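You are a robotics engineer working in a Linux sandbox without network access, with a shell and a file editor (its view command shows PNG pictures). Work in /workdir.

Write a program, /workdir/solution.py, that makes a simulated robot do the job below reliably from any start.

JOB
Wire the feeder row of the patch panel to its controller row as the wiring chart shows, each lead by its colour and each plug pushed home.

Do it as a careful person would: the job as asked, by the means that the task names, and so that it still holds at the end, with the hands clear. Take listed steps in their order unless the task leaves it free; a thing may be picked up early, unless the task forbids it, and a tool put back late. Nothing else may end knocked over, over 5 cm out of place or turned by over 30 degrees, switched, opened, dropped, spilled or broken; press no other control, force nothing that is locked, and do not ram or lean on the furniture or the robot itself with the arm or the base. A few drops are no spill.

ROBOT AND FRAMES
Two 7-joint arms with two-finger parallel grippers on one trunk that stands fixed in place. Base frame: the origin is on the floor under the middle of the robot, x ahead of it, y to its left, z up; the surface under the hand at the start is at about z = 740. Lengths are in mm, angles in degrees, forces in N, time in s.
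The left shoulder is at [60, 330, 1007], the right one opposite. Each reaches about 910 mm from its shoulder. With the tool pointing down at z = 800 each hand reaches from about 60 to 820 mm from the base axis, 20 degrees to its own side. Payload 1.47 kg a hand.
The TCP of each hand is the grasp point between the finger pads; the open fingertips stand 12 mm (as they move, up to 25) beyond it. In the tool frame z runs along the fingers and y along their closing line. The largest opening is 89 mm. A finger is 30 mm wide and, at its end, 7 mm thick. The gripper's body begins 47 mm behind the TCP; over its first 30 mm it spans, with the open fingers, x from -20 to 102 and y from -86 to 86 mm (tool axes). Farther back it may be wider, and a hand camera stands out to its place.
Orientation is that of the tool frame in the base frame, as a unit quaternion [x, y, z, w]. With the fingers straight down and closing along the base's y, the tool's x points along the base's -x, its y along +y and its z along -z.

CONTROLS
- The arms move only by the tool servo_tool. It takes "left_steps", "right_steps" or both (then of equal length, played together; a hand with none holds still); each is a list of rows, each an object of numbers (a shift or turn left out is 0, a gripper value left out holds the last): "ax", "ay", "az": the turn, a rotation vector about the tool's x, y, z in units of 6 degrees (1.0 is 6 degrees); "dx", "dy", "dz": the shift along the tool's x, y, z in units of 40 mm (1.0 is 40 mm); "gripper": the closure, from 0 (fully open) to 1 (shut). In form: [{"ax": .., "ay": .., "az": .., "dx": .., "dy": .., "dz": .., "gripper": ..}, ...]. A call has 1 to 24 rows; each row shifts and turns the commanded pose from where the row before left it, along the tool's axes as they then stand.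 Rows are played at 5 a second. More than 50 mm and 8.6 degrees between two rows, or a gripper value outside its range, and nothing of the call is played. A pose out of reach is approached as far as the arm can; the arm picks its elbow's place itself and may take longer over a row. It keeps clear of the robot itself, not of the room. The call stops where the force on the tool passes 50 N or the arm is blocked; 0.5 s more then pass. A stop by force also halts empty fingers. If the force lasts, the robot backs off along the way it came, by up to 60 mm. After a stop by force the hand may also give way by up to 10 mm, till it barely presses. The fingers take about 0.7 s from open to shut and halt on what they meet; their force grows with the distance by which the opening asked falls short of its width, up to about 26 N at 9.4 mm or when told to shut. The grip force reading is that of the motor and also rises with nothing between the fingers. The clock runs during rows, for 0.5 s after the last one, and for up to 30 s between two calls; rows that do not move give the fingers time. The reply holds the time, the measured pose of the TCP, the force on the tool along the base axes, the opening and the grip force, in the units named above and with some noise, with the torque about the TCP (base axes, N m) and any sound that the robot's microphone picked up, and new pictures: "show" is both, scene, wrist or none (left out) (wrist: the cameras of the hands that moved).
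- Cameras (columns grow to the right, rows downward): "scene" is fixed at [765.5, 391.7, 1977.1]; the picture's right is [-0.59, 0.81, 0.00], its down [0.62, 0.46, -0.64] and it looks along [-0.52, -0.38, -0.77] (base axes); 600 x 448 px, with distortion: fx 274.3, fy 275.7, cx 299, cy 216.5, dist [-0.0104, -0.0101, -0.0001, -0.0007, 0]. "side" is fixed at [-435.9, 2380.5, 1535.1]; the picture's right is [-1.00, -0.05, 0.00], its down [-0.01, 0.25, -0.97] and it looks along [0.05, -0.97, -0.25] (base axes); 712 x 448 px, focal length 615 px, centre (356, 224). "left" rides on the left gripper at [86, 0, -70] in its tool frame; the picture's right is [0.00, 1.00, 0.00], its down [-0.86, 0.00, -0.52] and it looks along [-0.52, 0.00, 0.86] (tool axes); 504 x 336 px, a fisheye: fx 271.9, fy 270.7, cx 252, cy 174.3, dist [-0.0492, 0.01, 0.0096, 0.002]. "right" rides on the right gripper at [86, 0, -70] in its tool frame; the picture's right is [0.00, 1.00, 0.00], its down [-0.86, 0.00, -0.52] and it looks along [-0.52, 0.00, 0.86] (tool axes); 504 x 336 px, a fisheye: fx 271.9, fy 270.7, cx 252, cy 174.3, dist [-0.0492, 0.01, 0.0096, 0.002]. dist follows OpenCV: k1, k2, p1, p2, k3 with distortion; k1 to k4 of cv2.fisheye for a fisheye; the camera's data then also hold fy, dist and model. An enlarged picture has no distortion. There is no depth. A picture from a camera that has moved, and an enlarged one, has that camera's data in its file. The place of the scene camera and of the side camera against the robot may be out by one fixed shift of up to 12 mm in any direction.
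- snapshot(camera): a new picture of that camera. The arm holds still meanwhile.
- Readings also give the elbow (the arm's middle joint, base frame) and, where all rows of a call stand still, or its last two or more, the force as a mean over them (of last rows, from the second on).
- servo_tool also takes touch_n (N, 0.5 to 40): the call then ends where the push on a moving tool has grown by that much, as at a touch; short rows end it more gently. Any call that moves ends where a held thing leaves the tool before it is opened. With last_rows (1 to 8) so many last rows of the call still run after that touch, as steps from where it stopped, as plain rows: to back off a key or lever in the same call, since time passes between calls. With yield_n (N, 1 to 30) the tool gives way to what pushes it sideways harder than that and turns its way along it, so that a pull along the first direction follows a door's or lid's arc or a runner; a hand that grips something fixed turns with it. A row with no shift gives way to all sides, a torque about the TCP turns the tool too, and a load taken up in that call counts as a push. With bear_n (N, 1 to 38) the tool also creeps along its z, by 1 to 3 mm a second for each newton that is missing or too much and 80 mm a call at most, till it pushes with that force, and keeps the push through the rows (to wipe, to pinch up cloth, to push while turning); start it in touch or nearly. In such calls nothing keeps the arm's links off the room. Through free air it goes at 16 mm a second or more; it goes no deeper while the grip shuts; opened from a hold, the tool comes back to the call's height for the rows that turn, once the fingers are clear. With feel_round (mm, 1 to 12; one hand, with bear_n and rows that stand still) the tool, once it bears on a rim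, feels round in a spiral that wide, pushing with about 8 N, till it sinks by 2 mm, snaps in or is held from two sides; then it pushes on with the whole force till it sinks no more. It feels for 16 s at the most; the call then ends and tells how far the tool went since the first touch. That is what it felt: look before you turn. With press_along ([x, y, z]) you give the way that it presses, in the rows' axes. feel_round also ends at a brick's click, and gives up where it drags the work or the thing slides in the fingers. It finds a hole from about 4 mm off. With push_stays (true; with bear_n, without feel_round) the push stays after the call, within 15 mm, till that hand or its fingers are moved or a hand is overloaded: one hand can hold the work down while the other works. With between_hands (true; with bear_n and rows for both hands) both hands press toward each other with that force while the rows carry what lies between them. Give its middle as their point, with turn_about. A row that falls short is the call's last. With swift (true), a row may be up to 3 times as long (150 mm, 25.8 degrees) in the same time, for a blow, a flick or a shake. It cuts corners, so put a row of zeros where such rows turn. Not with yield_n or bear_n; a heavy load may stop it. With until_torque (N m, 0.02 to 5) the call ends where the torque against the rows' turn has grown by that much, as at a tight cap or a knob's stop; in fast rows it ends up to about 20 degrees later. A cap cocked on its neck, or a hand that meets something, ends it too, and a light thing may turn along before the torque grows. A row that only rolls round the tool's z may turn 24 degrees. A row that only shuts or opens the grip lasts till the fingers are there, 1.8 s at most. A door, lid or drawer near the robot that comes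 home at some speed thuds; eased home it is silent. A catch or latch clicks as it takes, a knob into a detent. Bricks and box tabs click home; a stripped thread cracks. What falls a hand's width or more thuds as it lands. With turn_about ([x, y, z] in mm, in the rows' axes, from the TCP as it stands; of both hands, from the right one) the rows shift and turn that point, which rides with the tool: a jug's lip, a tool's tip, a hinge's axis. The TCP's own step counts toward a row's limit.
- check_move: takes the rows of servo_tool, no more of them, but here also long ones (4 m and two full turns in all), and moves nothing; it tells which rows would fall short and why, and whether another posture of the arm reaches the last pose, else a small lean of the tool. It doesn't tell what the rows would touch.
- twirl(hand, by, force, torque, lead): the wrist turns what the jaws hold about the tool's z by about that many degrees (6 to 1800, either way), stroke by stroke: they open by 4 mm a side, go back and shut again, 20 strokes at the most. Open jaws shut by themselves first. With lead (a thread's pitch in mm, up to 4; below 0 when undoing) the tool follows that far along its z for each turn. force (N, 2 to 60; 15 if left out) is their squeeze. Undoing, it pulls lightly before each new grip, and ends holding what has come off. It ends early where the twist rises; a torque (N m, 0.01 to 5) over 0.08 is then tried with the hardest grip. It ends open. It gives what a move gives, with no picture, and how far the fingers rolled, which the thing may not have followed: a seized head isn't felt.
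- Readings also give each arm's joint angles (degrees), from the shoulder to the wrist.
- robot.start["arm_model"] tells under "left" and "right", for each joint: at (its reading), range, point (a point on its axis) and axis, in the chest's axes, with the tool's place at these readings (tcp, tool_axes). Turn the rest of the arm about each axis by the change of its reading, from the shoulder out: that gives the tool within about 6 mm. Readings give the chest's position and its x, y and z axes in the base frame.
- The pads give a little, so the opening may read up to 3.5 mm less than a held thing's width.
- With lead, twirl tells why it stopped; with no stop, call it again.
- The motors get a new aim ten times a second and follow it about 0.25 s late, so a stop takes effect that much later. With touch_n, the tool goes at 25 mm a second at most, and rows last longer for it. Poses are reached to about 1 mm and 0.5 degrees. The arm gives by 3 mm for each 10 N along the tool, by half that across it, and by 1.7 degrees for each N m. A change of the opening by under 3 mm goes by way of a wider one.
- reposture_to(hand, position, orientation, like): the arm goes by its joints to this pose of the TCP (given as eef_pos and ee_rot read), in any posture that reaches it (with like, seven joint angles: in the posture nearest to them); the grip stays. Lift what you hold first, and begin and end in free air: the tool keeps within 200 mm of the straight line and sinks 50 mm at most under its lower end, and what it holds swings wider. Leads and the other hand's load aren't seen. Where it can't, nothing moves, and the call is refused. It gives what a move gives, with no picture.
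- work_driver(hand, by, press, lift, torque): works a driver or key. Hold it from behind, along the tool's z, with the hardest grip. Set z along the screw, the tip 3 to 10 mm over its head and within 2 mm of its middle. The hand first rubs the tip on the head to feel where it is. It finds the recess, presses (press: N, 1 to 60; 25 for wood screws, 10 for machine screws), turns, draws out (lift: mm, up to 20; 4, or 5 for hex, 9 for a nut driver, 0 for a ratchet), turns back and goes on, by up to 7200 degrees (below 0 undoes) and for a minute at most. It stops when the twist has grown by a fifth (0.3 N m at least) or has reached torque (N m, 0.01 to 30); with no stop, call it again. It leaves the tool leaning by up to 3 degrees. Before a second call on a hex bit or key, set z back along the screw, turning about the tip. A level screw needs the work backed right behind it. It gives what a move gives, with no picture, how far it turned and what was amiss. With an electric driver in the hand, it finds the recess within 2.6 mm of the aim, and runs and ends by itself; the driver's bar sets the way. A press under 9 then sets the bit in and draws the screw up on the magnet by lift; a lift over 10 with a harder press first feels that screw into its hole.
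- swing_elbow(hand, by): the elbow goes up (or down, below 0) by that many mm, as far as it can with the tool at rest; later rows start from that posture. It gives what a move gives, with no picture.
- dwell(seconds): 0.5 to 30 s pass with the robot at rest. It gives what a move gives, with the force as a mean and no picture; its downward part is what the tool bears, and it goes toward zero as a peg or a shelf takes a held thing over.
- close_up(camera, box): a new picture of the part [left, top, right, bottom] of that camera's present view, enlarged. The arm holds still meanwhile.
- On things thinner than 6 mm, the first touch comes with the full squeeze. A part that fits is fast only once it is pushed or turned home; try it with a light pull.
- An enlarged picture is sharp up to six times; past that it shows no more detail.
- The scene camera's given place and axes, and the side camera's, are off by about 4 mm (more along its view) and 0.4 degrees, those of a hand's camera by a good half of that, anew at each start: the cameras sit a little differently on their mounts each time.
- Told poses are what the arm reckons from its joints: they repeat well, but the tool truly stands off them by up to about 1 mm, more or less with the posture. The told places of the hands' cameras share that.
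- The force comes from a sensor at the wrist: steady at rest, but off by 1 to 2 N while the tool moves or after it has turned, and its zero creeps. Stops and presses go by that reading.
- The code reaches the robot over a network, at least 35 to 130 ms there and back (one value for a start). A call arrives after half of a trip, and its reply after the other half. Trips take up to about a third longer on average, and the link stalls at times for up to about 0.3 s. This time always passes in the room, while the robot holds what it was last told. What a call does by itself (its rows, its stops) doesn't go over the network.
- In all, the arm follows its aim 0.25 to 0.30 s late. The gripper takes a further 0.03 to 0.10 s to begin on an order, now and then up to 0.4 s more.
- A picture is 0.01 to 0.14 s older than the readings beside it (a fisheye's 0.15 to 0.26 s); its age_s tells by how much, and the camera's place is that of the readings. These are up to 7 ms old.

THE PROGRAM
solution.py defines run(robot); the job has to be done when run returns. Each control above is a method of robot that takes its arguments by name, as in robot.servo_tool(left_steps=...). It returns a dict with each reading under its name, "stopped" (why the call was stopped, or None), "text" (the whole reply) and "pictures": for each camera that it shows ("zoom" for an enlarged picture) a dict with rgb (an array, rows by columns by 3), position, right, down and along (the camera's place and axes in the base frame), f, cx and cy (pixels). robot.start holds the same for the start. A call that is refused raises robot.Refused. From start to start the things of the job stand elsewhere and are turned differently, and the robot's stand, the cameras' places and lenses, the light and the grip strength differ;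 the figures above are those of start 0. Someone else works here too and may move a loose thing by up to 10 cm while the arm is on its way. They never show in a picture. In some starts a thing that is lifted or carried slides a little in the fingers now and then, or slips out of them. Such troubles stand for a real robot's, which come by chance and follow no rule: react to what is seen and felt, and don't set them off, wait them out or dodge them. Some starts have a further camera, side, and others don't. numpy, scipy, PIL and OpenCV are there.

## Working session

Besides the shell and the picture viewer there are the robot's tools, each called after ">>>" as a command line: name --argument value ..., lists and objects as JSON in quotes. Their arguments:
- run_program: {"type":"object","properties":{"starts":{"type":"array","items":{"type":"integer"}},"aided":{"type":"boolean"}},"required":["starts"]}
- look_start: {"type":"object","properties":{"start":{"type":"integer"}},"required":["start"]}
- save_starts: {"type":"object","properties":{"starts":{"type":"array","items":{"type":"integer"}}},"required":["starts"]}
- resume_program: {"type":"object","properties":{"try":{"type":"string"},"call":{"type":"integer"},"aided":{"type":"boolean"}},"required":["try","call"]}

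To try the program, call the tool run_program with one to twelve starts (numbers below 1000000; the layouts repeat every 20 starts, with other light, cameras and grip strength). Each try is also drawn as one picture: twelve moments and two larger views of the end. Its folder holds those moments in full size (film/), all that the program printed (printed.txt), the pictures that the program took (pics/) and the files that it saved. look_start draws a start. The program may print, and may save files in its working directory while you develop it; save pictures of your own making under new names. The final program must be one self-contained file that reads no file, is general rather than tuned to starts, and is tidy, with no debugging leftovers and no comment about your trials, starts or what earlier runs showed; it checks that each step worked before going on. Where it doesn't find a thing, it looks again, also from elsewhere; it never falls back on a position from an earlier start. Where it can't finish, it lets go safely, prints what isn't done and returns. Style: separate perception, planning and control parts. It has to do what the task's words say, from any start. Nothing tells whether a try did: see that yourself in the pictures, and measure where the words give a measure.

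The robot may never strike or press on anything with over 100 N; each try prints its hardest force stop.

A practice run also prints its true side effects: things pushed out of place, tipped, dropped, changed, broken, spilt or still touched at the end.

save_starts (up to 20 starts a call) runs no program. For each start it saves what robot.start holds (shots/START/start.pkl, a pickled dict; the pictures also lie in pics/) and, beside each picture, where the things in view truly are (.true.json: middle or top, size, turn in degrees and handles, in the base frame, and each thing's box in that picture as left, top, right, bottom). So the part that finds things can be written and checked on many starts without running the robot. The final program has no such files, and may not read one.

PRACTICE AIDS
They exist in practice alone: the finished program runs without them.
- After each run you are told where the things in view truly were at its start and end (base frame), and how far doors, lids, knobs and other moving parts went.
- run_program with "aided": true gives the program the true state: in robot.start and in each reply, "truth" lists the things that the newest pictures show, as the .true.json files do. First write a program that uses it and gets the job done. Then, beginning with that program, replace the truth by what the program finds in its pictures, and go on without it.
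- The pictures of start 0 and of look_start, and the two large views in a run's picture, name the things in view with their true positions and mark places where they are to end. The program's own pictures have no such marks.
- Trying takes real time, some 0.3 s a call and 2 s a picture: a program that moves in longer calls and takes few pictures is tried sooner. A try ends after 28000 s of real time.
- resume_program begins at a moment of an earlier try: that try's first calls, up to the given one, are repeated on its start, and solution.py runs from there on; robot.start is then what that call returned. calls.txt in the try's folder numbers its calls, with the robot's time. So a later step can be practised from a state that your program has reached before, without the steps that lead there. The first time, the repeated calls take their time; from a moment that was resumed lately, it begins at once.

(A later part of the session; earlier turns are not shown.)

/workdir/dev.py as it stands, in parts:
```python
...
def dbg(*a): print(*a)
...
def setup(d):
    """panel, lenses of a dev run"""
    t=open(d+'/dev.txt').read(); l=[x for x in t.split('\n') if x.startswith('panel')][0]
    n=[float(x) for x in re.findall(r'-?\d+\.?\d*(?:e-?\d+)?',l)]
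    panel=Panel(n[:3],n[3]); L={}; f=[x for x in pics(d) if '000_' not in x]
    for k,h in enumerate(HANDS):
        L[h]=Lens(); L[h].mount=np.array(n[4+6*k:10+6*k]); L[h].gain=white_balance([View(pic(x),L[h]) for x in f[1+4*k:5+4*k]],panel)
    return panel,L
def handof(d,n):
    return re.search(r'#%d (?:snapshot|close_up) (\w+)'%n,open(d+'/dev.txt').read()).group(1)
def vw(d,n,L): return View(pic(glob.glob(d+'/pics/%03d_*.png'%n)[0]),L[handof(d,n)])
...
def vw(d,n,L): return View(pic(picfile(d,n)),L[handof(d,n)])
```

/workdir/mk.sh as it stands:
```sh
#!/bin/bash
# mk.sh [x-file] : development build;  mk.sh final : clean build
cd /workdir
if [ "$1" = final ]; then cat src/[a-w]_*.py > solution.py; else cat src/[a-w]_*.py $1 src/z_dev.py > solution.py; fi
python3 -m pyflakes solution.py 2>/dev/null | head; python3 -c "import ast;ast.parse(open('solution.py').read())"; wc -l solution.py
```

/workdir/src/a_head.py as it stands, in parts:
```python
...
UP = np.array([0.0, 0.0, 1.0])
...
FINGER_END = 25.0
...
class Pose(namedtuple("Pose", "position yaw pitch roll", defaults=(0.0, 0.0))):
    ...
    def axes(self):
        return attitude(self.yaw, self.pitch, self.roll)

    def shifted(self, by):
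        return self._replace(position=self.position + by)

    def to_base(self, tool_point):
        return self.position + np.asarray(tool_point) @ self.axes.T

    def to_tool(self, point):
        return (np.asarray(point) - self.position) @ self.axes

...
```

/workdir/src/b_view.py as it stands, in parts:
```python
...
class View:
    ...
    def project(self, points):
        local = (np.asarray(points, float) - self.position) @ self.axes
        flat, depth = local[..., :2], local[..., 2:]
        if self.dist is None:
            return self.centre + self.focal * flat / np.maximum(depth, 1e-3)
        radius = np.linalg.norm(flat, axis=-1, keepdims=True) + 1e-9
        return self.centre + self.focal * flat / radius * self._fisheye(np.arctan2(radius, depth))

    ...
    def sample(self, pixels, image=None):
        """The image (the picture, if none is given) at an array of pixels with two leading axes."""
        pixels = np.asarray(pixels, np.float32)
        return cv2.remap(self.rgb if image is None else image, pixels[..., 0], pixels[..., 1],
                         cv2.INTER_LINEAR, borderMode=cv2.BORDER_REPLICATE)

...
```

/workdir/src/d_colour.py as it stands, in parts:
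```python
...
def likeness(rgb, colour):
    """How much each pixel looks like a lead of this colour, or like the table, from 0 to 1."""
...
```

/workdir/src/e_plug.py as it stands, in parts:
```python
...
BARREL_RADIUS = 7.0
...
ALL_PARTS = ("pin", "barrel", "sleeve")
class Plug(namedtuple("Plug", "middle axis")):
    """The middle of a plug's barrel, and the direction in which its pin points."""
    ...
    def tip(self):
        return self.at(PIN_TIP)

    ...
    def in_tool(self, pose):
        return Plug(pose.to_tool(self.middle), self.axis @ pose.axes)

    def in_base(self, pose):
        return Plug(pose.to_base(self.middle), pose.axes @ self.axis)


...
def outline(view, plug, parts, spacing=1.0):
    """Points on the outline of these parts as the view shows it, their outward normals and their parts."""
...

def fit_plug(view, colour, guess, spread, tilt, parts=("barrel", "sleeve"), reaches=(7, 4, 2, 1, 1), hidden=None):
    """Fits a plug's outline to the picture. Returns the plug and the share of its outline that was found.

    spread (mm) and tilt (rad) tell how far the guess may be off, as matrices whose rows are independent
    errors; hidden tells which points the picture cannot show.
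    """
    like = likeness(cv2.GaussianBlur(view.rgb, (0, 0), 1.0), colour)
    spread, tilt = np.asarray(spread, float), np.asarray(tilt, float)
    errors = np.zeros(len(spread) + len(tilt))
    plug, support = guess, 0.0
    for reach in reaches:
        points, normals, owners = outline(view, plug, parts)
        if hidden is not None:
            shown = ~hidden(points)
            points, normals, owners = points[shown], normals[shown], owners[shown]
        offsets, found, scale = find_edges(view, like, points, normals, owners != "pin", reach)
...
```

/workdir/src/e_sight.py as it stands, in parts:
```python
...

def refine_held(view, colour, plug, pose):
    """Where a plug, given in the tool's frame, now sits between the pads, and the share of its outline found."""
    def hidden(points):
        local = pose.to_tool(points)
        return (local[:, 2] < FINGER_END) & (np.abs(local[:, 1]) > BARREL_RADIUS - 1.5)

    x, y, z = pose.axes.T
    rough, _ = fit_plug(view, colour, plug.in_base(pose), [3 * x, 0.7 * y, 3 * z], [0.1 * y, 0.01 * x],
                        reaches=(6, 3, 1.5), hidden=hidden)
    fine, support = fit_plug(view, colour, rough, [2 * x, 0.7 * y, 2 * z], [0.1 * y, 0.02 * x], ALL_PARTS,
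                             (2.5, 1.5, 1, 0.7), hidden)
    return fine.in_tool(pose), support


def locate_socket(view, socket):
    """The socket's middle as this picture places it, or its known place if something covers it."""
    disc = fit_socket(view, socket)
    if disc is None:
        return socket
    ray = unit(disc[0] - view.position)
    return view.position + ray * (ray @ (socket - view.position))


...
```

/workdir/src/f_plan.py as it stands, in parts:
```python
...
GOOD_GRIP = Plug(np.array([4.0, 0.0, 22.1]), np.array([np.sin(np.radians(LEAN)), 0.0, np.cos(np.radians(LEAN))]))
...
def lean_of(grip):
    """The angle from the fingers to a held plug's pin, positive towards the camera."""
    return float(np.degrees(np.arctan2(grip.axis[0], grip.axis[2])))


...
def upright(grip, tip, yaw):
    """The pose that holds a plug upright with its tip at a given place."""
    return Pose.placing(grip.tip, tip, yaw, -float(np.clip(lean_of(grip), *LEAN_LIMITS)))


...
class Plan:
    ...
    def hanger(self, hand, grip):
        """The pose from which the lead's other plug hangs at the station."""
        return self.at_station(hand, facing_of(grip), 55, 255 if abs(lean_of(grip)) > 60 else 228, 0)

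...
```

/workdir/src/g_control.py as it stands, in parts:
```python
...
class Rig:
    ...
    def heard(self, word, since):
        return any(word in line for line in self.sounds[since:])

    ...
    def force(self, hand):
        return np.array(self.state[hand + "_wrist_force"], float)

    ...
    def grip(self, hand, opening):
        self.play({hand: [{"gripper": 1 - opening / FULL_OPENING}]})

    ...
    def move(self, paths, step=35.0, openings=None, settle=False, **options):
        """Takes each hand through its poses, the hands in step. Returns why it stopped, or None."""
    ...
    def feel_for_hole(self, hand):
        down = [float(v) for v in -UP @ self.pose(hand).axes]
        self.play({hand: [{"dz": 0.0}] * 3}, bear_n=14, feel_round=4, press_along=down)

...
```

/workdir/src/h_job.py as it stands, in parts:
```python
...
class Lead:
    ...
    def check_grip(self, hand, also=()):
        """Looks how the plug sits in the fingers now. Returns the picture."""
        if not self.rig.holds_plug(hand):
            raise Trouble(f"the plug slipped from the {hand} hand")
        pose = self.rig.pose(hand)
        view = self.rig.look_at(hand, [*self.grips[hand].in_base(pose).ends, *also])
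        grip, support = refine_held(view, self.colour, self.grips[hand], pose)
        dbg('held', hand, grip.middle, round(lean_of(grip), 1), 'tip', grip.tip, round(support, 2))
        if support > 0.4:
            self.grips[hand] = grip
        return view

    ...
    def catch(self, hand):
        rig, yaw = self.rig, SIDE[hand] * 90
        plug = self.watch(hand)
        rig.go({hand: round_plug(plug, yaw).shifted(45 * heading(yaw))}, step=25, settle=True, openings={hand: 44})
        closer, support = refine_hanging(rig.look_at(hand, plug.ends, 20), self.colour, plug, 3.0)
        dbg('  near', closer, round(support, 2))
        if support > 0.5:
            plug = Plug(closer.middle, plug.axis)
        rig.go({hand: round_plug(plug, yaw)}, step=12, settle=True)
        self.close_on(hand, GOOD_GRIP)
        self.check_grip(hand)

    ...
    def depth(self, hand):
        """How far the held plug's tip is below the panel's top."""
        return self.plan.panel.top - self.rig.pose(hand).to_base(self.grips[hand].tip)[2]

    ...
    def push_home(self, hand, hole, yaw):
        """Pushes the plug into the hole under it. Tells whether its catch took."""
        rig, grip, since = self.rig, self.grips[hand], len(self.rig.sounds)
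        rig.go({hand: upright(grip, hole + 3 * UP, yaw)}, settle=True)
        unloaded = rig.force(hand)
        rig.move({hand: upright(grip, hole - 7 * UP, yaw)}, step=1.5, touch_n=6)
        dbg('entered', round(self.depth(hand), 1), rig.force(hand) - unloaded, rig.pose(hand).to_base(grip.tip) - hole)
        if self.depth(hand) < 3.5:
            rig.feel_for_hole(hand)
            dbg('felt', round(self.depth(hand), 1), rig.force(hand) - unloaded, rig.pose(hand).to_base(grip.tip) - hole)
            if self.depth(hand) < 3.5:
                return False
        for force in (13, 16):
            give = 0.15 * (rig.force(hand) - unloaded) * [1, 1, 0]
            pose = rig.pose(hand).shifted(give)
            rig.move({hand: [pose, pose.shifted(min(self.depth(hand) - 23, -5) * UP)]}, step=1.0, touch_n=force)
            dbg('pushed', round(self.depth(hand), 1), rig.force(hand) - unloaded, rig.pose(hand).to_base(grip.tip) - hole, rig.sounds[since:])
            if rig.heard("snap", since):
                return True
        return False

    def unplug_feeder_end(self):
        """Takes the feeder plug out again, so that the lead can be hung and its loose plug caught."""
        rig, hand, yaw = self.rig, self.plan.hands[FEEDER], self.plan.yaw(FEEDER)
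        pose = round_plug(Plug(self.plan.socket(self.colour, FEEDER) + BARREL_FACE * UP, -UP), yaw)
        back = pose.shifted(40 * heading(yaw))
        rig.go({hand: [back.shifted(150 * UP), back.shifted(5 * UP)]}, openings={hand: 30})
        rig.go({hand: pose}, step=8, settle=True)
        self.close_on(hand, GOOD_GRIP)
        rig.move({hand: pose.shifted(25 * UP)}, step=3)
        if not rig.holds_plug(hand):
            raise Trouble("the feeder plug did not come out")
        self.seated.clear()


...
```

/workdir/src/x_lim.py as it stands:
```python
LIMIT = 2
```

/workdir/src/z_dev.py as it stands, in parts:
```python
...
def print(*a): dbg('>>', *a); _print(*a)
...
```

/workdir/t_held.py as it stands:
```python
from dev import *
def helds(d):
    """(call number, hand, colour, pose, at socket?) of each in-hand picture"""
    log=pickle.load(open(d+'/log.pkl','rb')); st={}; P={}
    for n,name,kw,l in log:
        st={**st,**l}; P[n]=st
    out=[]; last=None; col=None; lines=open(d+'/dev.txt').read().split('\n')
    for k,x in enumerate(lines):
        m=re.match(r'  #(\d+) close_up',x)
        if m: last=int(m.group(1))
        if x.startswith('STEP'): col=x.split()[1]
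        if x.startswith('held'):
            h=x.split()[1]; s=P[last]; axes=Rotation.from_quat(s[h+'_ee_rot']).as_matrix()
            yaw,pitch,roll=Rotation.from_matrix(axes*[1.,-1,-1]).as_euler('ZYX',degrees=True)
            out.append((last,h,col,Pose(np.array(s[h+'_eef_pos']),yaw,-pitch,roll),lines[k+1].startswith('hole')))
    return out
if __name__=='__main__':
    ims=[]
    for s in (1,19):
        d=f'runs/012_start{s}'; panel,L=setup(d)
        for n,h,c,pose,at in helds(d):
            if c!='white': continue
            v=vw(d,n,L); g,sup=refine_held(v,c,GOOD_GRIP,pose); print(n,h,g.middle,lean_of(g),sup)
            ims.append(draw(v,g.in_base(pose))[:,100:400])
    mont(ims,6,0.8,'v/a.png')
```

View /workdir/v/a.png

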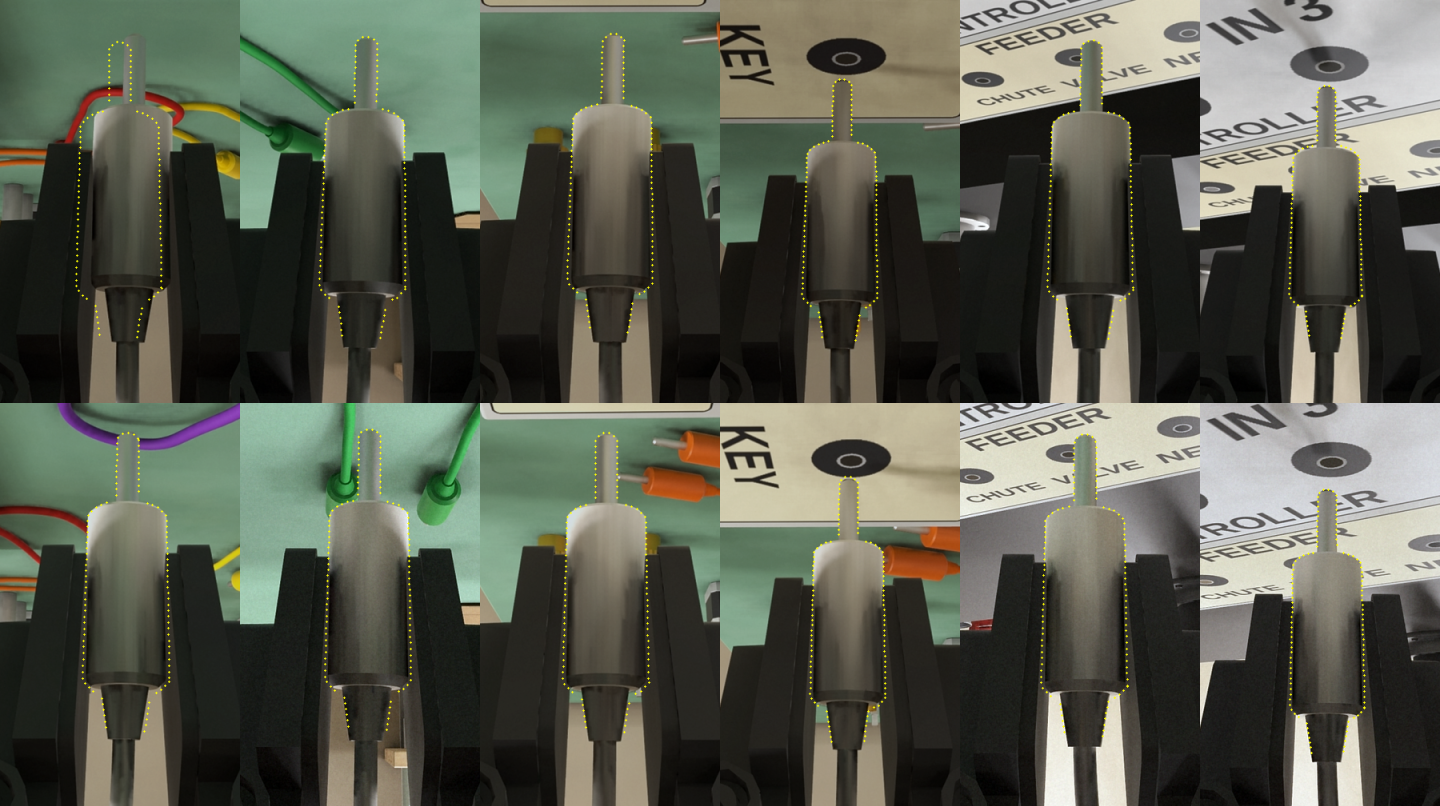

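```bash
cd /workdir; python3 - <<'E'
p='src/e_plug.py'; s=open(p).read()
s=s.replace('''def fit_plug(view, colour, guess, spread, tilt, parts=("barrel", "sleeve"), reaches=(7, 4, 2, 1, 1), hidden=None):''',
'''def slide_onto_edges(view, plug, shifts, hidden):
    """The plug, moved by that one of the shifts which lays its outline on the most edges."""
    points, normals, _ = outline(view, plug, ALL_PARTS)
    points, normals = points[~hidden(points)], normals[~hidden(points)]
    pixels = view.project(points + shifts[:, None])
    smooth = np.log(cv2.GaussianBlur(view.rgb, (0, 0), 1.5) + 20)
    step = np.linalg.norm(view.sample(pixels + 2 * normals, smooth) - view.sample(pixels - 2 * normals, smooth), axis=-1)
    return Plug(plug.middle + shifts[np.argmax(np.minimum(step, 0.3).mean(1))], plug.axis)


def fit_plug(view, colour, guess, spread, tilt, parts=("barrel", "sleeve"), reaches=(7, 4, 2, 1, 1), hidden=None):''')
s=s.replace('''    errors; hidden tells which points the picture cannot show.
    """
    like = likeness(cv2.GaussianBlur(view.rgb, (0, 0), 1.0), colour)
''','''    errors; hidden tells which points the picture cannot show. With no colour given, any edge counts.
    """
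    like = likeness(cv2.GaussianBlur(view.rgb, (0, 0), 1.0), colour) if colour else np.ones_like(view.rgb[..., 0])
''')
open(p,'w').write(s)
E
cat > t_x.py <<'E'
from t_held import *
def rh(view,colour,plug,pose,mode):
    def hidden(points):
        local = pose.to_tool(points)
        return (local[:, 2] < FINGER_END) & (np.abs(local[:, 1]) > BARREL_RADIUS - 1.5)
    x,y,z=pose.axes.T; plug=plug.in_base(pose)
    shifts=np.array([a*y+b*plug.axis for a in np.arange(-2.5,2.6,0.25) for b in np.arange(-8,8.1,0.25)])
    rough=slide_onto_edges(view,plug,shifts,hidden)
    fine,sup=fit_plug(view,colour if mode else None,rough,[2*x,0.7*y,2*z],[0.1*y,0.02*x],ALL_PARTS,(2,1.2,0.8,0.6),hidden)
    return fine.in_tool(pose),sup
for s in (1,19):
    d=f'runs/012_start{s}'; panel,L=setup(d); H=helds(d)
    for n,h,c,pose,at in sorted(H,key=lambda t:(t[2],t[1],t[0])):
        v=vw(d,n,L); o=f'{s} {n} {h[0]} {c[0]} {int(at)}'
        for g,sup in (refine_held(v,c,GOOD_GRIP,pose),rh(v,c,GOOD_GRIP,pose,1),rh(v,c,GOOD_GRIP,pose,0)): o+=f' | {g.tip.round(1)} {lean_of(g):.1f} {sup:.2f}'
        print(o)
E
python3 t_x.py
```

```text
1 123 l p 0 | [20.8  1.5 47.7] 37.1 0.84 | [20.9  1.5 47.5] 36.9 0.82 | [21.5  1.5 46.5] 36.3 0.79
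1 125 l p 0 | [21.8  1.6 45.7] 36.5 0.75 | [21.6  1.6 46. ] 36.7 0.78 | [21.6  1.6 46.2] 36.7 0.69
1 127 l p 1 | [21.8  1.2 46.4] 36.6 0.75 | [21.9  1.2 46.4] 36.5 0.75 | [22.   1.2 46.1] 36.4 0.92
1 111 r p 0 | [21.8 -1.2 46.1] 36.2 0.64 | [21.9 -1.2 45.9] 36.1 0.70 | [21.9 -1.2 46.1] 36.2 0.86
1 138 r p 0 | [22.9 -0.3 45.2] 35.3 0.71 | [22.4 -0.3 45.9] 35.5 0.70 | [22.5 -0.3 45.8] 35.8 0.87
1 140 r p 1 | [22.2 -0.1 46.3] 37.0 0.71 | [22.4 -0.1 45.8] 36.5 0.70 | [22.4 -0.1 45.8] 36.5 0.86
1 147 r p 0 | [22.7 -0.2 45.3] 36.6 0.71 | [22.5 -0.2 45.7] 36.8 0.69 | [22.6 -0.2 45.4] 36.5 0.93
1 149 r p 1 | [22.7 -0.3 45.1] 36.6 0.75 | [22.7 -0.3 45.2] 36.6 0.75 | [22.6 -0.3 45.3] 36.8 0.90
1 54 l w 0 | [20.  -0.5 46.5] 34.3 0.27 | [22.3  2.3 45.6] 36.7 0.55 | [21.9  2.2 46.5] 37.3 0.73
1 68 l w 0 | [22.   1.9 46.3] 36.0 0.55 | [22.1  1.9 46.3] 36.3 0.57 | [21.8  1.9 46.8] 36.7 0.71
1 70 l w 1 | [22.1  1.9 45.7] 36.4 0.62 | [22.   1.9 45.9] 36.5 0.57 | [21.7  1.9 46.4] 36.7 0.76
1 66 r w 0 | [22.8 -0.4 45.5] 36.4 0.62 | [22.6 -0.4 46. ] 36.6 0.64 | [22.2 -0.4 46.6] 37.2 0.88
1 81 r w 0 | [23.4 -0.1 45.3] 36.4 0.76 | [23.2 -0.1 45.7] 36.6 0.72 | [22.8 -0.1 46.5] 37.0 0.96
1 83 r w 1 | [21.9 -0.2 47.5] 35.5 0.64 | [21.9 -0.2 47.5] 35.5 0.64 | [22.5 -0.2 46.5] 37.4 0.86
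19 122 l p 0 | [21.5  0.4 47.6] 35.4 0.92 | [21.4  0.4 47.6] 35.3 0.92 | [21.5  0.4 47.3] 35.1 0.94
19 124 l p 0 | [21.8  0.6 47.6] 35.4 0.94 | [21.8  0.6 47.7] 35.1 0.93 | [21.9  0.6 47.4] 34.8 0.91
19 126 l p 1 | [22.1  0.4 47.3] 36.7 0.96 | [22.1  0.4 47.4] 36.7 0.96 | [22.2  0.4 47. ] 36.4 0.97
19 112 r p 0 | [22.3  0.3 46.3] 36.6 0.80 | [22.2  0.3 46.3] 36.7 0.80 | [22.4  0.3 46. ] 36.4 0.93
19 136 r p 0 | [22.3 -0.5 45.8] 37.9 0.92 | [22.3 -0.5 45.7] 37.5 0.91 | [22.5 -0.5 45.5] 37.4 0.94
19 138 r p 1 | [22.1 -0.5 45.9] 36.7 0.77 | [22.1 -0.5 45.9] 36.7 0.80 | [22.1 -0.5 45.9] 36.7 0.91
19 56 l w 0 | [21.8  0.2 46.5] 34.6 0.69 | [21.8  0.2 46.6] 34.8 0.68 | [21.7  0.2 47. ] 34.6 0.74
19 70 l w 0 | [22.3 -0.1 46.7] 36.5 0.79 | [22.2 -0.1 46.8] 36.3 0.79 | [21.8 -0.1 47.4] 36.0 0.99
19 72 l w 1 | [23.   0.2 46.4] 38.3 0.72 | [22.9  0.2 46.5] 38.0 0.73 | [22.6  0.2 47.1] 38.4 0.92
19 68 r w 0 | [22.3  1.  47. ] 36.7 0.65 | [22.2  1.  47.2] 36.8 0.67 | [22.2  1.1 47.1] 36.6 0.82
19 82 r w 0 | [22.3  0.1 46.6] 37.0 0.64 | [22.3  0.1 46.5] 36.9 0.65 | [22.   0.1 47.2] 37.2 0.92
19 84 r w 1 | [22.2 -0.1 47.5] 37.7 0.61 | [22.4 -0.  47.2] 37.4 0.63 | [22.1 -0.  47.7] 37.8 0.88
```

```bash
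cd /workdir; python3 - <<'E'
p='src/e_plug.py'; s=open(p).read()
i=s.index('def slide_onto_edges'); j=s.index('def fit_plug')
s=s[:i]+'''def slide_onto_edges(view, plug, shifts, hidden):
    """How well the plug's outline lies on edges after the best of these shifts, and the plug so shifted."""
    points, normals, _ = outline(view, plug, ALL_PARTS)
    points, normals = points[~hidden(points)], normals[~hidden(points)]
    pixels = view.project(points + shifts[:, None])
    smooth = np.log(cv2.GaussianBlur(view.rgb, (0, 0), 1.5) + 20)
    step = view.sample(pixels + 2 * normals, smooth) - view.sample(pixels - 2 * normals, smooth)
    scores = np.minimum(np.linalg.norm(step, axis=-1) / 0.3, 1).mean(1)
    return scores.max(), Plug(plug.middle + shifts[scores.argmax()], plug.axis)


'''+s[j:]
open(p,'w').write(s)
p='src/e_sight.py'; s=open(p).read()
i=s.index('def refine_held'); j=s.index('def locate_socket')
s=s[:i]+'''def refine_held(view, grip, pose):
    """Where a plug, given in the tool's frame, now sits between the pads, and the share of its outline found."""
    def hidden(points):
        local = pose.to_tool(points)
        return (local[:, 2] < FINGER_END) & (np.abs(local[:, 1]) > BARREL_RADIUS - 1.5)

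    x, y, z = pose.axes.T
    plug, pivot = grip.in_base(pose), pose.to_base((0, 0, FINGER_END - 10))
    shifts = np.array([a * y + b * plug.axis for a in np.arange(-3, 3.1, 0.3) for b in np.arange(-9, 9.1, 0.3)])
    trials = []
    for angle in (0, -8, 8, -16, 16, -24, 24):
        turn = Rotation.from_rotvec(angle * y, degrees=True)
        score, trial = slide_onto_edges(view, Plug(pivot + turn.apply(plug.middle - pivot), turn.apply(plug.axis)),
                                        shifts, hidden)
        trials.append((score - 0.03 * (angle != 0), trial))
    plug, support = fit_plug(view, None, max(trials, key=lambda trial: trial[0])[1], [2 * x, 0.7 * y, 2 * z],
                             [0.1 * y, 0.02 * x], ALL_PARTS, (2, 1.2, 0.8, 0.6), hidden)
    return plug.in_tool(pose), support


'''+s[j:]
open(p,'w').write(s)
p='src/f_plan.py'; s=open(p).read()
s=s.replace("255 if abs(lean_of(grip)) > 60 else 228","268 if abs(lean_of(grip)) > 60 else 232")
open(p,'w').write(s)
p='src/h_job.py'; s=open(p).read()
s=s.replace("refine_held(view, self.colour, self.grips[hand], pose)","refine_held(view, self.grips[hand], pose)").replace("if support > 0.4:\n            self.grips","if support > 0.5:\n            self.grips")
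i=s.index('        rig.move({hand: upright(grip, hole - 7 * UP'); j=s.index('    def unplug_feeder_end')
s=s[:i]+'''        rig.move({hand: upright(grip, hole - 8 * UP, yaw)}, step=1.5, touch_n=9)
        dbg('entered', round(self.depth(hand), 1), rig.force(hand) - unloaded, rig.pose(hand).to_base(grip.tip) - hole)
        if self.depth(hand) < 3.5:
            rig.feel_for_hole(hand)
            dbg('felt', round(self.depth(hand), 1), rig.force(hand) - unloaded, rig.pose(hand).to_base(grip.tip) - hole)
            if self.depth(hand) < 3.5:
                return False
        for _ in range(10):
            load = rig.force(hand) - unloaded
            if rig.heard("snap", since) and load[2] > 6:
                return True
            if load[2] > 24 or self.depth(hand) > 19:
                break
            stride = 4.0 if self.depth(hand) < 6.5 else 2.5
            rig.move({hand: rig.pose(hand).shifted(0.15 * load * [1, 1, 0] - stride * UP)}, step=1.5)
            dbg('pushed', round(self.depth(hand), 1), rig.force(hand) - unloaded, rig.pose(hand).to_base(grip.tip) - hole, rig.sounds[since:])
        return rig.heard("snap", since)

'''+s[j:]
open(p,'w').write(s)
E
cat > t_x.py <<'E'
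from t_held import *
import time
for s in (1,19):
    d=f'runs/012_start{s}'; panel,L=setup(d); H=helds(d)
    for n,h,c,pose,at in sorted(H,key=lambda t:(t[2],t[1],t[0]))[::3]:
        v=vw(d,n,L); o=f'{s} {n} {h[0]} {c[0]} {int(at)}'; t=time.time()
        r=Rotation.from_rotvec([0,15,0],degrees=True); pv=np.array([0,0,15.])
        for G in (GOOD_GRIP,Plug(GOOD_GRIP.at(5),GOOD_GRIP.axis),Plug(pv+r.apply(GOOD_GRIP.middle-pv),r.apply(GOOD_GRIP.axis)),Plug(GOOD_GRIP.middle+[4,0,0],r.inv().apply(GOOD_GRIP.axis))):
            g,sup=refine_held(v,G,pose); o+=f' | {g.tip.round(1)} {lean_of(g):.1f} {sup:.2f}'
        print(o,round(time.time()-t,1))
E
python3 t_x.py; echo "LIMIT = 7" > src/x_lim.py; ./mk.sh src/x_lim.py
```

```text
1 123 l p 0 | [21.5  1.5 46.5] 36.3 0.79 | [21.5  1.5 46.5] 36.3 0.82 | [21.4  1.5 46.6] 36.3 0.85 | [16.8  1.5 47.8] 19.4 0.66 0.5
1 111 r p 0 | [21.9 -1.2 46.1] 36.2 0.86 | [21.9 -1.2 46.1] 36.2 0.86 | [21.8 -1.2 46.1] 36.2 0.86 | [17.2 -1.2 47.8] 20.5 0.80 0.6
1 147 r p 0 | [22.6 -0.2 45.4] 36.5 0.93 | [22.6 -0.2 45.4] 36.5 0.93 | [24.7 -0.2 43.5] 41.0 0.91 | [24.2 -0.2 42.5] 34.2 0.71 0.6
1 68 l w 0 | [21.8  1.9 46.8] 36.7 0.71 | [21.8  1.9 46.8] 36.7 0.71 | [21.7  1.9 46.9] 36.4 0.73 | [17.1  1.9 48.5] 20.0 0.65 0.7
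1 81 r w 0 | [22.8 -0.1 46.5] 37.1 0.96 | [22.8 -0.1 46.5] 37.0 0.96 | [22.8 -0.1 46.5] 36.8 0.96 | [17.7 -0.2 48.3] 19.0 0.84 0.6
19 122 l p 0 | [18.4  0.4 49.7] 27.9 0.88 | [18.   0.4 50.7] 28.0 0.83 | [18.   0.4 50. ] 26.4 0.88 | [14.7  0.4 50.3] 15.8 0.85 0.6
19 112 r p 0 | [22.4  0.3 46. ] 36.4 0.93 | [22.4  0.3 46. ] 36.4 0.93 | [22.4  0.3 46. ] 36.4 0.93 | [18.7  0.4 47.3] 22.6 0.86 0.6
19 56 l w 0 | [21.6  0.2 47.1] 34.4 0.73 | [21.7  0.2 47. ] 34.5 0.74 | [21.4  0.2 47.2] 33.8 0.73 | [17.4  0.2 48.6] 20.3 0.69 0.6
19 68 r w 0 | [22.2  1.1 47.2] 36.4 0.82 | [21.5  0.5 47.8] 35.8 0.47 | [36.2 -0.5 26.5] 73.5 0.53 | [ 9.1  0.9 55.1] 5.4 0.60 0.6
1328 solution.py
```

```bash
cd /workdir; python3 - <<'E'
p='src/e_plug.py'; s=open(p).read()
s=s.replace('''"""How well the plug's outline lies on edges after the best of these shifts, and the plug so shifted."""''','''"""The plug, moved by that one of the shifts which lays its outline on the most edges."""''')
s=s.replace("return scores.max(), Plug(plug.middle + shifts","return Plug(plug.middle + shifts")
open(p,'w').write(s)
p='src/e_sight.py'; s=open(p).read()
i=s.index('    plug, pivot = grip.in_base'); j=s.index('    return plug.in_tool(pose), support')
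s=s[:i]+'''    plug = grip.in_base(pose)
    shifts = np.array([a * y + b * plug.axis for a in np.arange(-3, 3.1, 0.3) for b in np.arange(-9, 9.1, 0.3)])
    plug, support = fit_plug(view, None, slide_onto_edges(view, plug, shifts, hidden), [2 * x, 0.7 * y, 2 * z],
                             [0.1 * y, 0.02 * x], ALL_PARTS, (2, 1.2, 0.8, 0.6), hidden)
'''+s[j:]
open(p,'w').write(s)
E
./mk.sh src/x_lim.py; python3 t_x.py | cut -c1-90
```

```text
1322 solution.py
1 123 l p 0 | [21.5  1.5 46.5] 36.3 0.79 | [21.5  1.5 46.5] 36.3 0.82 | [26.5  1.6 41.6] 4
1 111 r p 0 | [21.9 -1.2 46.1] 36.2 0.86 | [21.9 -1.2 46.1] 36.2 0.86 | [26.1 -1.1 42.2] 4
1 147 r p 0 | [22.6 -0.2 45.4] 36.5 0.93 | [22.6 -0.2 45.4] 36.5 0.93 | [26.6 -0.2 41.3] 4
1 68 l w 0 | [21.8  1.9 46.8] 36.7 0.71 | [21.8  1.9 46.8] 36.7 0.71 | [26.5  1.8 42.3] 47
1 81 r w 0 | [22.8 -0.1 46.5] 37.1 0.96 | [22.8 -0.1 46.5] 37.0 0.96 | [27.3 -0.1 42.4] 47
19 122 l p 0 | [21.5  0.4 47.3] 35.1 0.94 | [21.5  0.4 47.4] 35.1 0.94 | [27.5  0.3 40.8] 
19 112 r p 0 | [22.4  0.3 46. ] 36.4 0.93 | [22.4  0.3 46. ] 36.4 0.93 | [27.8  0.3 41.2] 
19 56 l w 0 | [21.6  0.2 47.1] 34.4 0.73 | [21.7  0.2 47. ] 34.5 0.74 | [26.8  0.2 41.5] 4
19 68 r w 0 | [22.2  1.1 47.2] 36.4 0.82 | [21.5  0.5 47.8] 35.8 0.47 | [28.1 -0.1 41.4] 4
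```

>>> run_program --starts '[0,8,15,19,6,5]'

```text
start 0: the program ran to its end; ended at 1086 s after 704 calls; force stops 0; side effects: none; picture: runs/013_start0/film.png
truly, at the start (base frame, mm): red lead middle [511.0, -37.0, 743.0]; red plug middle [489.0, -123.0, 747.0], turned 153.0 degrees; red plug middle [454.0, -104.0, 747.0], turned 153.0 degrees; blue lead middle [397.0, 375.0, 743.0]; blue plug middle [333.0, 346.0, 747.0], turned 100.0 degrees; blue plug middle [326.0, 385.0, 747.0], turned 100.0 degrees; yellow lead middle [607.0, -57.0, 743.0]; yellow plug middle [577.0, -134.0, 747.0], turned 145.0 degrees; yellow plug middle [544.0, -111.0, 747.0], turned 145.0 degrees; green lead middle [439.0, 330.0, 743.0]; green plug middle [433.0, 418.0, 747.0], turned -9.0 degrees; green plug middle [473.0, 412.0, 747.0], turned -9.0 degrees; white lead middle [532.0, 254.0, 744.0]; white plug middle [524.0, 167.0, 747.0], turned 163.0 degrees; white plug middle [486.0, 178.0, 747.0], turned 162.0 degrees; orange lead middle [363.0, -167.0, 743.0]
truly, at the end (base frame, mm): red lead middle [302.0, 242.0, 864.0]; red plug middle [358.0, 245.0, 792.0], turned -73.0 degrees; red plug middle [292.0, 200.0, 792.0], turned -174.0 degrees; blue lead middle [321.0, 198.0, 807.0]; blue plug middle [292.0, 245.0, 791.0], turned -170.0 degrees; blue plug middle [358.0, 200.0, 792.0], turned -106.0 degrees; yellow lead middle [238.0, -86.0, 768.0]; yellow plug middle [305.0, -88.0, 747.0], turned 62.0 degrees; yellow plug middle [288.0, -97.0, 747.0], turned 39.0 degrees; green lead middle [329.0, 172.0, 838.0]; green plug middle [358.0, 110.0, 791.0], turned -54.0 degrees; green plug middle [292.0, 155.0, 792.0], turned -169.0 degrees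; white lead middle [349.0, 4.0, 855.0]; white plug middle [292.0, -25.0, 791.0], turned 167.0 degrees; white plug middle [358.0, 65.0, 792.0], turned -66.0 degrees; orange lead middle [307.0, 55.0, 808.0]
green lead: its free plug was not seen hanging
yellow lead: a plug would not go home
yellow lead: a plug would not go home
yellow lead: a plug would not go home
yellow lead: a plug would not go home
yellow lead: a plug would not go home
yellow lead: a plug would not go home
not done: the yellow lead
purple lead: the right arm cannot change its posture: it found no way there; nothing moved

start 8: the program ran to its end; ended at 953 s after 605 calls; force stops 0; side effects: none; picture: runs/013_start8/film.png
truly, at the start (base frame, mm): red lead middle [413.0, -124.0, 745.0]; red plug middle [482.0, -178.0, 747.0], turned -141.0 degrees; red plug middle [451.0, -203.0, 747.0], turned -142.0 degrees; blue lead middle [479.0, 352.0, 743.0]; blue plug middle [395.0, 327.0, 747.0], turned 94.0 degrees; blue plug middle [392.0, 367.0, 747.0], turned 94.0 degrees; yellow lead middle [459.0, 22.0, 743.0]; yellow plug middle [470.0, -65.0, 747.0], turned 174.0 degrees; yellow plug middle [430.0, -61.0, 747.0], turned 174.0 degrees; green lead middle [488.0, 233.0, 753.0]; green plug middle [464.0, 294.0, 747.0], turned -4.0 degrees; green plug middle [503.0, 291.0, 747.0], turned -4.0 degrees; white lead middle [500.0, 261.0, 745.0]; white plug middle [536.0, 180.0, 747.0], turned -169.0 degrees; white plug middle [496.0, 172.0, 747.0], turned -170.0 degrees; orange lead middle [379.0, -176.0, 746.0]
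truly, at the end (base frame, mm): red lead middle [303.0, 241.0, 867.0]; red plug middle [358.0, 245.0, 791.0], turned -87.0 degrees; red plug middle [292.0, 200.0, 794.0], turned -165.0 degrees; blue lead middle [314.0, 205.0, 815.0]; blue plug middle [292.0, 245.0, 791.0], turned 168.0 degrees; blue plug middle [358.0, 200.0, 792.0], turned -60.0 degrees; yellow lead middle [337.0, 80.0, 827.0]; yellow plug middle [292.0, 65.0, 792.0], turned 179.0 degrees; yellow plug middle [358.0, 155.0, 791.0], turned -43.0 degrees; green lead middle [278.0, 319.0, 756.0]; green plug middle [349.0, 322.0, 749.0], turned 134.0 degrees; green plug middle [313.0, 316.0, 748.0], turned 79.0 degrees; white lead middle [297.0, 46.0, 845.0]; white plug middle [292.0, -25.0, 791.0], turned 31.0 degrees; white plug middle [358.0, 65.0, 791.0], turned 108.0 degrees; orange lead middle [330.0, 86.0, 853.0]
green lead: the right fingers closed to 0 mm, not on a plug
green lead: the right fingers closed to 0 mm, not on a plug
green lead: the right fingers closed to 0 mm, not on a plug
green lead: the right fingers closed to 0 mm, not on a plug
green lead: the right fingers closed to 0 mm, not on a plug
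green lead: the right fingers closed to 0 mm, not on a plug
green lead: the right fingers closed to 0 mm, not on a plug
green lead: the right fingers closed to 0 mm, not on a plug
green lead: the right fingers closed to 0 mm, not on a plug
not done: the green lead
yellow lead: its free plug was not seen hanging
purple lead: something lies in the fingers' way
purple lead: something lies in the fingers' way
purple lead: something lies in the fingers' way
purple lead: something lies in the fingers' way
purple lead: something lies in the fingers' way
purple lead: something lies in the fingers' way
not done: the purple lead

start 15: the program ran to its end; ended at 733 s after 482 calls; force stops 0; side effects: none; picture: runs/013_start15/film.png
truly, at the start (base frame, mm): red lead middle [586.0, -21.0, 743.0]; red plug middle [639.0, -90.0, 747.0], turned -154.0 degrees; red plug middle [603.0, -108.0, 747.0], turned -154.0 degrees; blue lead middle [587.0, 378.0, 743.0]; blue plug middle [514.0, 330.0, 747.0], turned 110.0 degrees; blue plug middle [500.0, 367.0, 747.0], turned 110.0 degrees; yellow lead middle [721.0, -188.0, 743.0]; yellow plug middle [696.0, -272.0, 747.0], turned 151.0 degrees; yellow plug middle [662.0, -253.0, 747.0], turned 151.0 degrees; green lead middle [586.0, 248.0, 743.0]; green plug middle [604.0, 335.0, 747.0], turned -27.0 degrees; green plug middle [640.0, 317.0, 747.0], turned -27.0 degrees; white lead middle [684.0, 208.0, 743.0]; white plug middle [686.0, 119.0, 747.0], turned 168.0 degrees; white plug middle [647.0, 128.0, 747.0], turned 168.0 degrees; orange lead middle [529.0, -217.0, 743.0]
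truly, at the end (base frame, mm): red lead middle [450.0, 200.0, 855.0]; red plug middle [508.0, 195.0, 791.0], turned -66.0 degrees; red plug middle [442.0, 150.0, 792.0], turned 153.0 degrees; blue lead middle [451.0, 143.0, 830.0]; blue plug middle [442.0, 195.0, 792.0], turned 150.0 degrees; blue plug middle [508.0, 150.0, 792.0], turned -41.0 degrees; yellow lead middle [492.0, 39.0, 815.0]; yellow plug middle [442.0, 15.0, 791.0], turned 164.0 degrees; yellow plug middle [508.0, 105.0, 791.0], turned -37.0 degrees; green lead middle [476.0, 121.0, 841.0]; green plug middle [508.0, 60.0, 791.0], turned -40.0 degrees; green plug middle [442.0, 105.0, 792.0], turned -172.0 degrees; white lead middle [487.0, -38.0, 870.0]; white plug middle [442.0, -75.0, 791.0], turned 156.0 degrees; white plug middle [509.0, 15.0, 794.0], turned -45.0 degrees; orange lead middle [454.0, 5.0, 810.0]

start 19: the program ran to its end; ended at 757 s after 476 calls; force stops 0; side effects: none; picture: runs/013_start19/film.png
truly, at the start (base frame, mm): red lead middle [448.0, -237.0, 743.0]; red plug middle [486.0, -316.0, 747.0], turned -167.0 degrees; red plug middle [447.0, -325.0, 747.0], turned -167.0 degrees; blue lead middle [343.0, 124.0, 743.0]; blue plug middle [254.0, 135.0, 747.0], turned 60.0 degrees; blue plug middle [274.0, 169.0, 747.0], turned 60.0 degrees; yellow lead middle [578.0, -259.0, 743.0]; yellow plug middle [570.0, -347.0, 747.0], turned 161.0 degrees; yellow plug middle [532.0, -334.0, 747.0], turned 161.0 degrees; green lead middle [460.0, 78.0, 743.0]; green plug middle [446.0, 166.0, 747.0], turned -4.0 degrees; green plug middle [486.0, 163.0, 747.0], turned -4.0 degrees; white lead middle [512.0, -70.0, 744.0]; white plug middle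 [528.0, -157.0, 747.0], turned 178.0 degrees; white plug middle [488.0, -155.0, 747.0], turned 178.0 degrees; orange lead middle [408.0, -403.0, 743.0]
truly, at the end (base frame, mm): red lead middle [328.0, -17.0, 839.0]; red plug middle [292.0, 0.0, 791.0], turned -15.0 degrees; red plug middle [358.0, 45.0, 792.0], turned -119.0 degrees; blue lead middle [333.0, 46.0, 863.0]; blue plug middle [358.0, 0.0, 792.0], turned -132.0 degrees; blue plug middle [292.0, 45.0, 791.0], turned 15.0 degrees; yellow lead middle [300.0, -78.0, 828.0]; yellow plug middle [358.0, -45.0, 791.0], turned -127.0 degrees; yellow plug middle [292.0, -135.0, 791.0], turned 16.0 degrees; green lead middle [324.0, -66.0, 876.0]; green plug middle [292.0, -45.0, 791.0], turned -1.0 degrees; green plug middle [359.0, -90.0, 792.0], turned -105.0 degrees; white lead middle [332.0, -211.0, 833.0]; white plug middle [292.0, -225.0, 792.0], turned -12.0 degrees; white plug middle [358.0, -135.0, 791.0], turned -120.0 degrees; orange lead middle [334.0, -116.0, 849.0]
purple lead: its free plug was not seen hanging

start 6: the program ran to its end; ended at 835 s after 543 calls; force stops 0; side effects: none; picture: runs/013_start6/film.png
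truly, at the start (base frame, mm): red lead middle [554.0, -131.0, 743.0]; red plug middle [591.0, -211.0, 747.0], turned -168.0 degrees; red plug middle [552.0, -219.0, 747.0], turned -168.0 degrees; blue lead middle [464.0, 263.0, 743.0]; blue plug middle [380.0, 236.0, 747.0], turned 95.0 degrees; blue plug middle [377.0, 276.0, 747.0], turned 95.0 degrees; yellow lead middle [696.0, -164.0, 743.0]; yellow plug middle [685.0, -254.0, 747.0], turned 147.0 degrees; yellow plug middle [651.0, -232.0, 747.0], turned 147.0 degrees; green lead middle [597.0, 138.0, 744.0]; green plug middle [546.0, 211.0, 747.0], turned 24.0 degrees; green plug middle [585.0, 224.0, 747.0], turned 22.0 degrees; white lead middle [605.0, 62.0, 744.0]; white plug middle [575.0, -19.0, 747.0], turned 150.0 degrees; white plug middle [553.0, -6.0, 747.0], turned 153.0 degrees; orange lead middle [444.0, -330.0, 743.0]
truly, at the end (base frame, mm): red lead middle [402.0, 142.0, 864.0]; red plug middle [458.0, 145.0, 791.0], turned -74.0 degrees; red plug middle [392.0, 100.0, 792.0], turned 180.0 degrees; blue lead middle [403.0, 95.0, 829.0]; blue plug middle [392.0, 145.0, 791.0], turned 162.0 degrees; blue plug middle [458.0, 100.0, 791.0], turned -56.0 degrees; yellow lead middle [454.0, -12.0, 822.0]; yellow plug middle [392.0, -35.0, 791.0], turned -155.0 degrees; yellow plug middle [458.0, 55.0, 792.0], turned -24.0 degrees; green lead middle [408.0, 8.0, 817.0]; green plug middle [392.0, 55.0, 791.0], turned 166.0 degrees; green plug middle [458.0, 10.0, 791.0], turned -65.0 degrees; white lead middle [422.0, -76.0, 872.0]; white plug middle [458.0, -35.0, 791.0], turned 149.0 degrees; white plug middle [392.0, -125.0, 791.0], turned -32.0 degrees; orange lead middle [409.0, -46.0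, 811.0]
white lead: something lies in the fingers' way
white lead: something lies in the fingers' way
white lead: something lies in the fingers' way
white lead: something lies in the fingers' way
white lead: its plug is no longer where it was seen

start 5: the program ran to its end; ended at 829 s after 528 calls; force stops 0; side effects: none; picture: runs/013_start5/film.png
truly, at the start (base frame, mm): red lead middle [452.0, 6.0, 743.0]; red plug middle [468.0, -81.0, 747.0], turned 177.0 degrees; red plug middle [428.0, -79.0, 747.0], turned 177.0 degrees; blue lead middle [394.0, 336.0, 743.0]; blue plug middle [309.0, 361.0, 747.0], turned 61.0 degrees; blue plug middle [329.0, 395.0, 747.0], turned 61.0 degrees; yellow lead middle [486.0, -89.0, 743.0]; yellow plug middle [504.0, -165.0, 747.0], turned -163.0 degrees; yellow plug middle [466.0, -177.0, 747.0], turned -163.0 degrees; green lead middle [505.0, 220.0, 743.0]; green plug middle [453.0, 292.0, 747.0], turned 23.0 degrees; green plug middle [490.0, 307.0, 747.0], turned 23.0 degrees; white lead middle [430.0, 219.0, 743.0]; white plug middle [484.0, 154.0, 747.0], turned -146.0 degrees; white plug middle [450.0, 131.0, 747.0], turned -146.0 degrees; orange lead middle [427.0, -127.0, 751.0]
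truly, at the end (base frame, mm): red lead middle [331.0, 188.0, 833.0]; red plug middle [292.0, 200.0, 791.0], turned 177.0 degrees; red plug middle [358.0, 245.0, 791.0], turned -41.0 degrees; blue lead middle [303.0, 196.0, 822.0]; blue plug middle [292.0, 245.0, 792.0], turned 165.0 degrees; blue plug middle [358.0, 200.0, 792.0], turned -61.0 degrees; yellow lead middle [305.0, 129.0, 860.0]; yellow plug middle [358.0, 155.0, 791.0], turned -113.0 degrees; yellow plug middle [292.0, 65.0, 792.0], turned 168.0 degrees; green lead middle [324.0, 171.0, 839.0]; green plug middle [358.0, 110.0, 792.0], turned -61.0 degrees; green plug middle [292.0, 155.0, 791.0], turned -165.0 degrees; white lead middle [299.0, 45.0, 852.0]; white plug middle [358.0, 65.0, 791.0], turned -71.0 degrees; white plug middle [292.0, -25.0, 792.0], turned -175.0 degrees; orange lead middle [478.0, 36.0, 744.0]
orange lead: the left fingers closed to 0 mm, not on a plug
orange lead: the left fingers closed to 0 mm, not on a plug
orange lead: the left fingers closed to 0 mm, not on a plug
orange lead: the left fingers closed to 0 mm, not on a plug
orange lead: the left fingers closed to 0 mm, not on a plug
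orange lead: the left fingers closed to 0 mm, not on a plug
orange lead: the left fingers closed to 0 mm, not on a plug
orange lead: the left fingers closed to 0 mm, not on a plug
orange lead: the left fingers closed to 0 mm, not on a plug
not done: the orange lead
```

```bash
cd /workdir; cat > lg.sh <<'E'
#!/bin/bash
# lg.sh run start colour [all] : compact log of one lead
python3 - "$@" <<'P'
import sys,re
run,s,col=sys.argv[1:4]; al=len(sys.argv)>4
cur=None;n=0
for x in open(f'/workdir/runs/{int(run):03d}_start{s}/dev.txt'):
    x=x.rstrip()
    if x.startswith('STEP'): cur=x.split()[1]
    m=re.match(r'  #(\d+)',x)
    if m: n=int(m.group(1))
    if cur!=col and col!='all': continue
    if m:
        if al and 'close_up' not in x and 'snapshot' not in x: print(re.sub(r' J=.*','',x).replace('servo ','').replace(', ',','))
        continue
    if x.startswith('STEP'): x=' '.join(x.split()[:3])+' '+x[x.rindex('['):]
    if x.startswith('     '):
        h=re.findall(r'heard: \w+',x)
        if 'as much as was asked' in x or 'it sank and' in x or len(x)<40: 
            if not h: continue
            x=' '.join(h)
    x=re.sub(r'Plug\(middle=array\(|axis=array\(|np.float64|\)|\(|,','',x); x=re.sub(r'\s+',' ',x); x=re.sub(r'(\d{2}\.\d)\d',r'\1',x)
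    print(n,x[:170])
P
E
chmod +x lg.sh; ./lg.sh 13 8 red | tail -32; echo; ./lg.sh 13 15 white | tail -22
```

```text
117  near [489.7 -0.69 820.6] [ 0.03 -0.04 -1. ] 0.96
120 held left [ 4.27 1.1 21.3] 36.1 tip [21.9 0.75 45.6] 0.94
120 STEP red set ['right']
124 hanging [486.8 27.4 814.2] [-0.05 -0.11 -0.99]
125  zoom [485.6 13.9 823.2] [-0.03 0.04 -1. ] 1.0
127  zoom [485.7 14.2 822.8] [-0.03 0.04 -1. ] 0.98
129  near [485.9 14.5 823.9] [-0.03 0.01 -1. ] 0.94
132 held right [ 4.4 -0.79 21.9] 36.8 tip [22.3 -0.5 45.9] 0.94
132 STEP red set []
134 held right [ 4.41 -0.64 21.7] 37.7 tip [22.7 -0.4 45.4] 0.93
136 held right [ 4.68 -0.93 21.9] 36.4 tip [22.5 -0.65 46.0] 0.82
136 hole [-0.49 0.08 0.19]
138 entered 6.8 [-0.6 -0.3 2.8] [-0.06 0.48 -7.01]
139 pushed 8.3 [-0.3 1.7 2.8] [-0.08 0.41 -8.47] []
140 pushed 10.2 [-1.1 -1.1 5.9] [ -0.16 0.38 -10.4] []
141 pushed 11.1 [-0.4 -0.9 8.2] [ -0.15 0.35 -11.2] []
142 pushed 12.0 [-0.8 -2.1 10.7] [ -0.24 0.3 -12.1] []
143 pushed 13.1 [-1.8 -2.2 13. ] [ -0.12 0.41 -13.2] []
144 pushed 13.6 [-2.6 -3.5 16.5] [ -0.06 0.5 -13.7] []
145 pushed 14.3 [-3.1 -3.9 21.4] [ -0.17 0.64 -14.4] []
146 heard: snap
146 pushed 14.5 [-2.4 -3.4 23.4] [ -0.3 1.09 -14.6] ['heard: snap']
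150 STEP red {0} []
152 held left [ 5.26 0.55 20.6] 36.0 tip [22.8 0.39 44.8] 0.87
154 held left [ 4.53 0.41 20.5] 36.7 tip [22.4 0.26 44.5] 0.89
154 hole [-0.18 -0.34 0.66]
156 entered 6.4 [-1. 0.2 3. ] [-0.2 -0.28 -7.11]
157 pushed 9.1 [-2.3 -0.2 6.3] [-0.2 -0.2 -9.81] []
158 pushed 10.4 [-2.8 0.1 9.5] [ -0.29 -0.22 -11.0] []
159 pushed 13.3 [-3.2 -0.1 10. ] [ -0.39 -0.12 -13.9] []
160 heard: snap
160 pushed 15.1 [-4.4 0.3 13. ] [ -0.39 -0.22 -15.7] ['heard: snap']

452 STEP white set []
454 held right [ 2.9 2. 22.9] 38.8 tip [21.7 1.66 46.2] 0.78
456 held right [ 3.14 2.01 23.1] 38.0 tip [21.6 1.71 46.7] 0.83
456 hole [ 0.05 -0.01 -0.03]
458 entered 6.0 [-1.3 1.3 4.6] [ 0.13 1.19 -5.95]
459 pushed 10.2 [-0.9 1.3 4.9] [ 0.01 1.3 -10.1] []
460 pushed 10.9 [-1.1 0.5 8.1] [ 0.08 1.39 -10.8] []
461 pushed 12.1 [-1.9 -0.1 11. ] [ 0.08 1.29 -12.0] []
462 pushed 14.5 [-2.2 -0.1 10.9] [ 0.21 1.66 -14.4] []
463 heard: snap
463 pushed 16.6 [-1.9 1.4 11.6] [ 0.16 1.53 -16.5] ['heard: snap']
467 STEP white {0} []
469 held left [ 3.3 0.37 22.4] 35.3 tip [20.6 -0.03 46.9] 0.86
471 held left [ 3.06 0.2 23.0] 36.7 tip [20.9 -0.22 47.1] 0.81
471 hole [ 0.2 -0.62 0.25]
473 entered 6.3 [2.9 3.9 5.1] [ 1.69 1.04 -6.57]
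474 pushed 8.6 [2.6 3.6 7.6] [ 1.69 1.1 -8.83] []
475 pushed 9.6 [1.9 2.8 9.9] [ 1.53 1.28 -9.81] []
476 pushed 10.5 [ 0.8 3.5 13.2] [ 1.43 1.05 -10.7] []
477 pushed 11.9 [ 0. 3.4 15.5] [ 1.73 1.14 -12.1] []
478 heard: snap
478 pushed 13.1 [-0.7 3.5 17.9] [ 1.61 1.08 -13.3] ['heard: snap']
```

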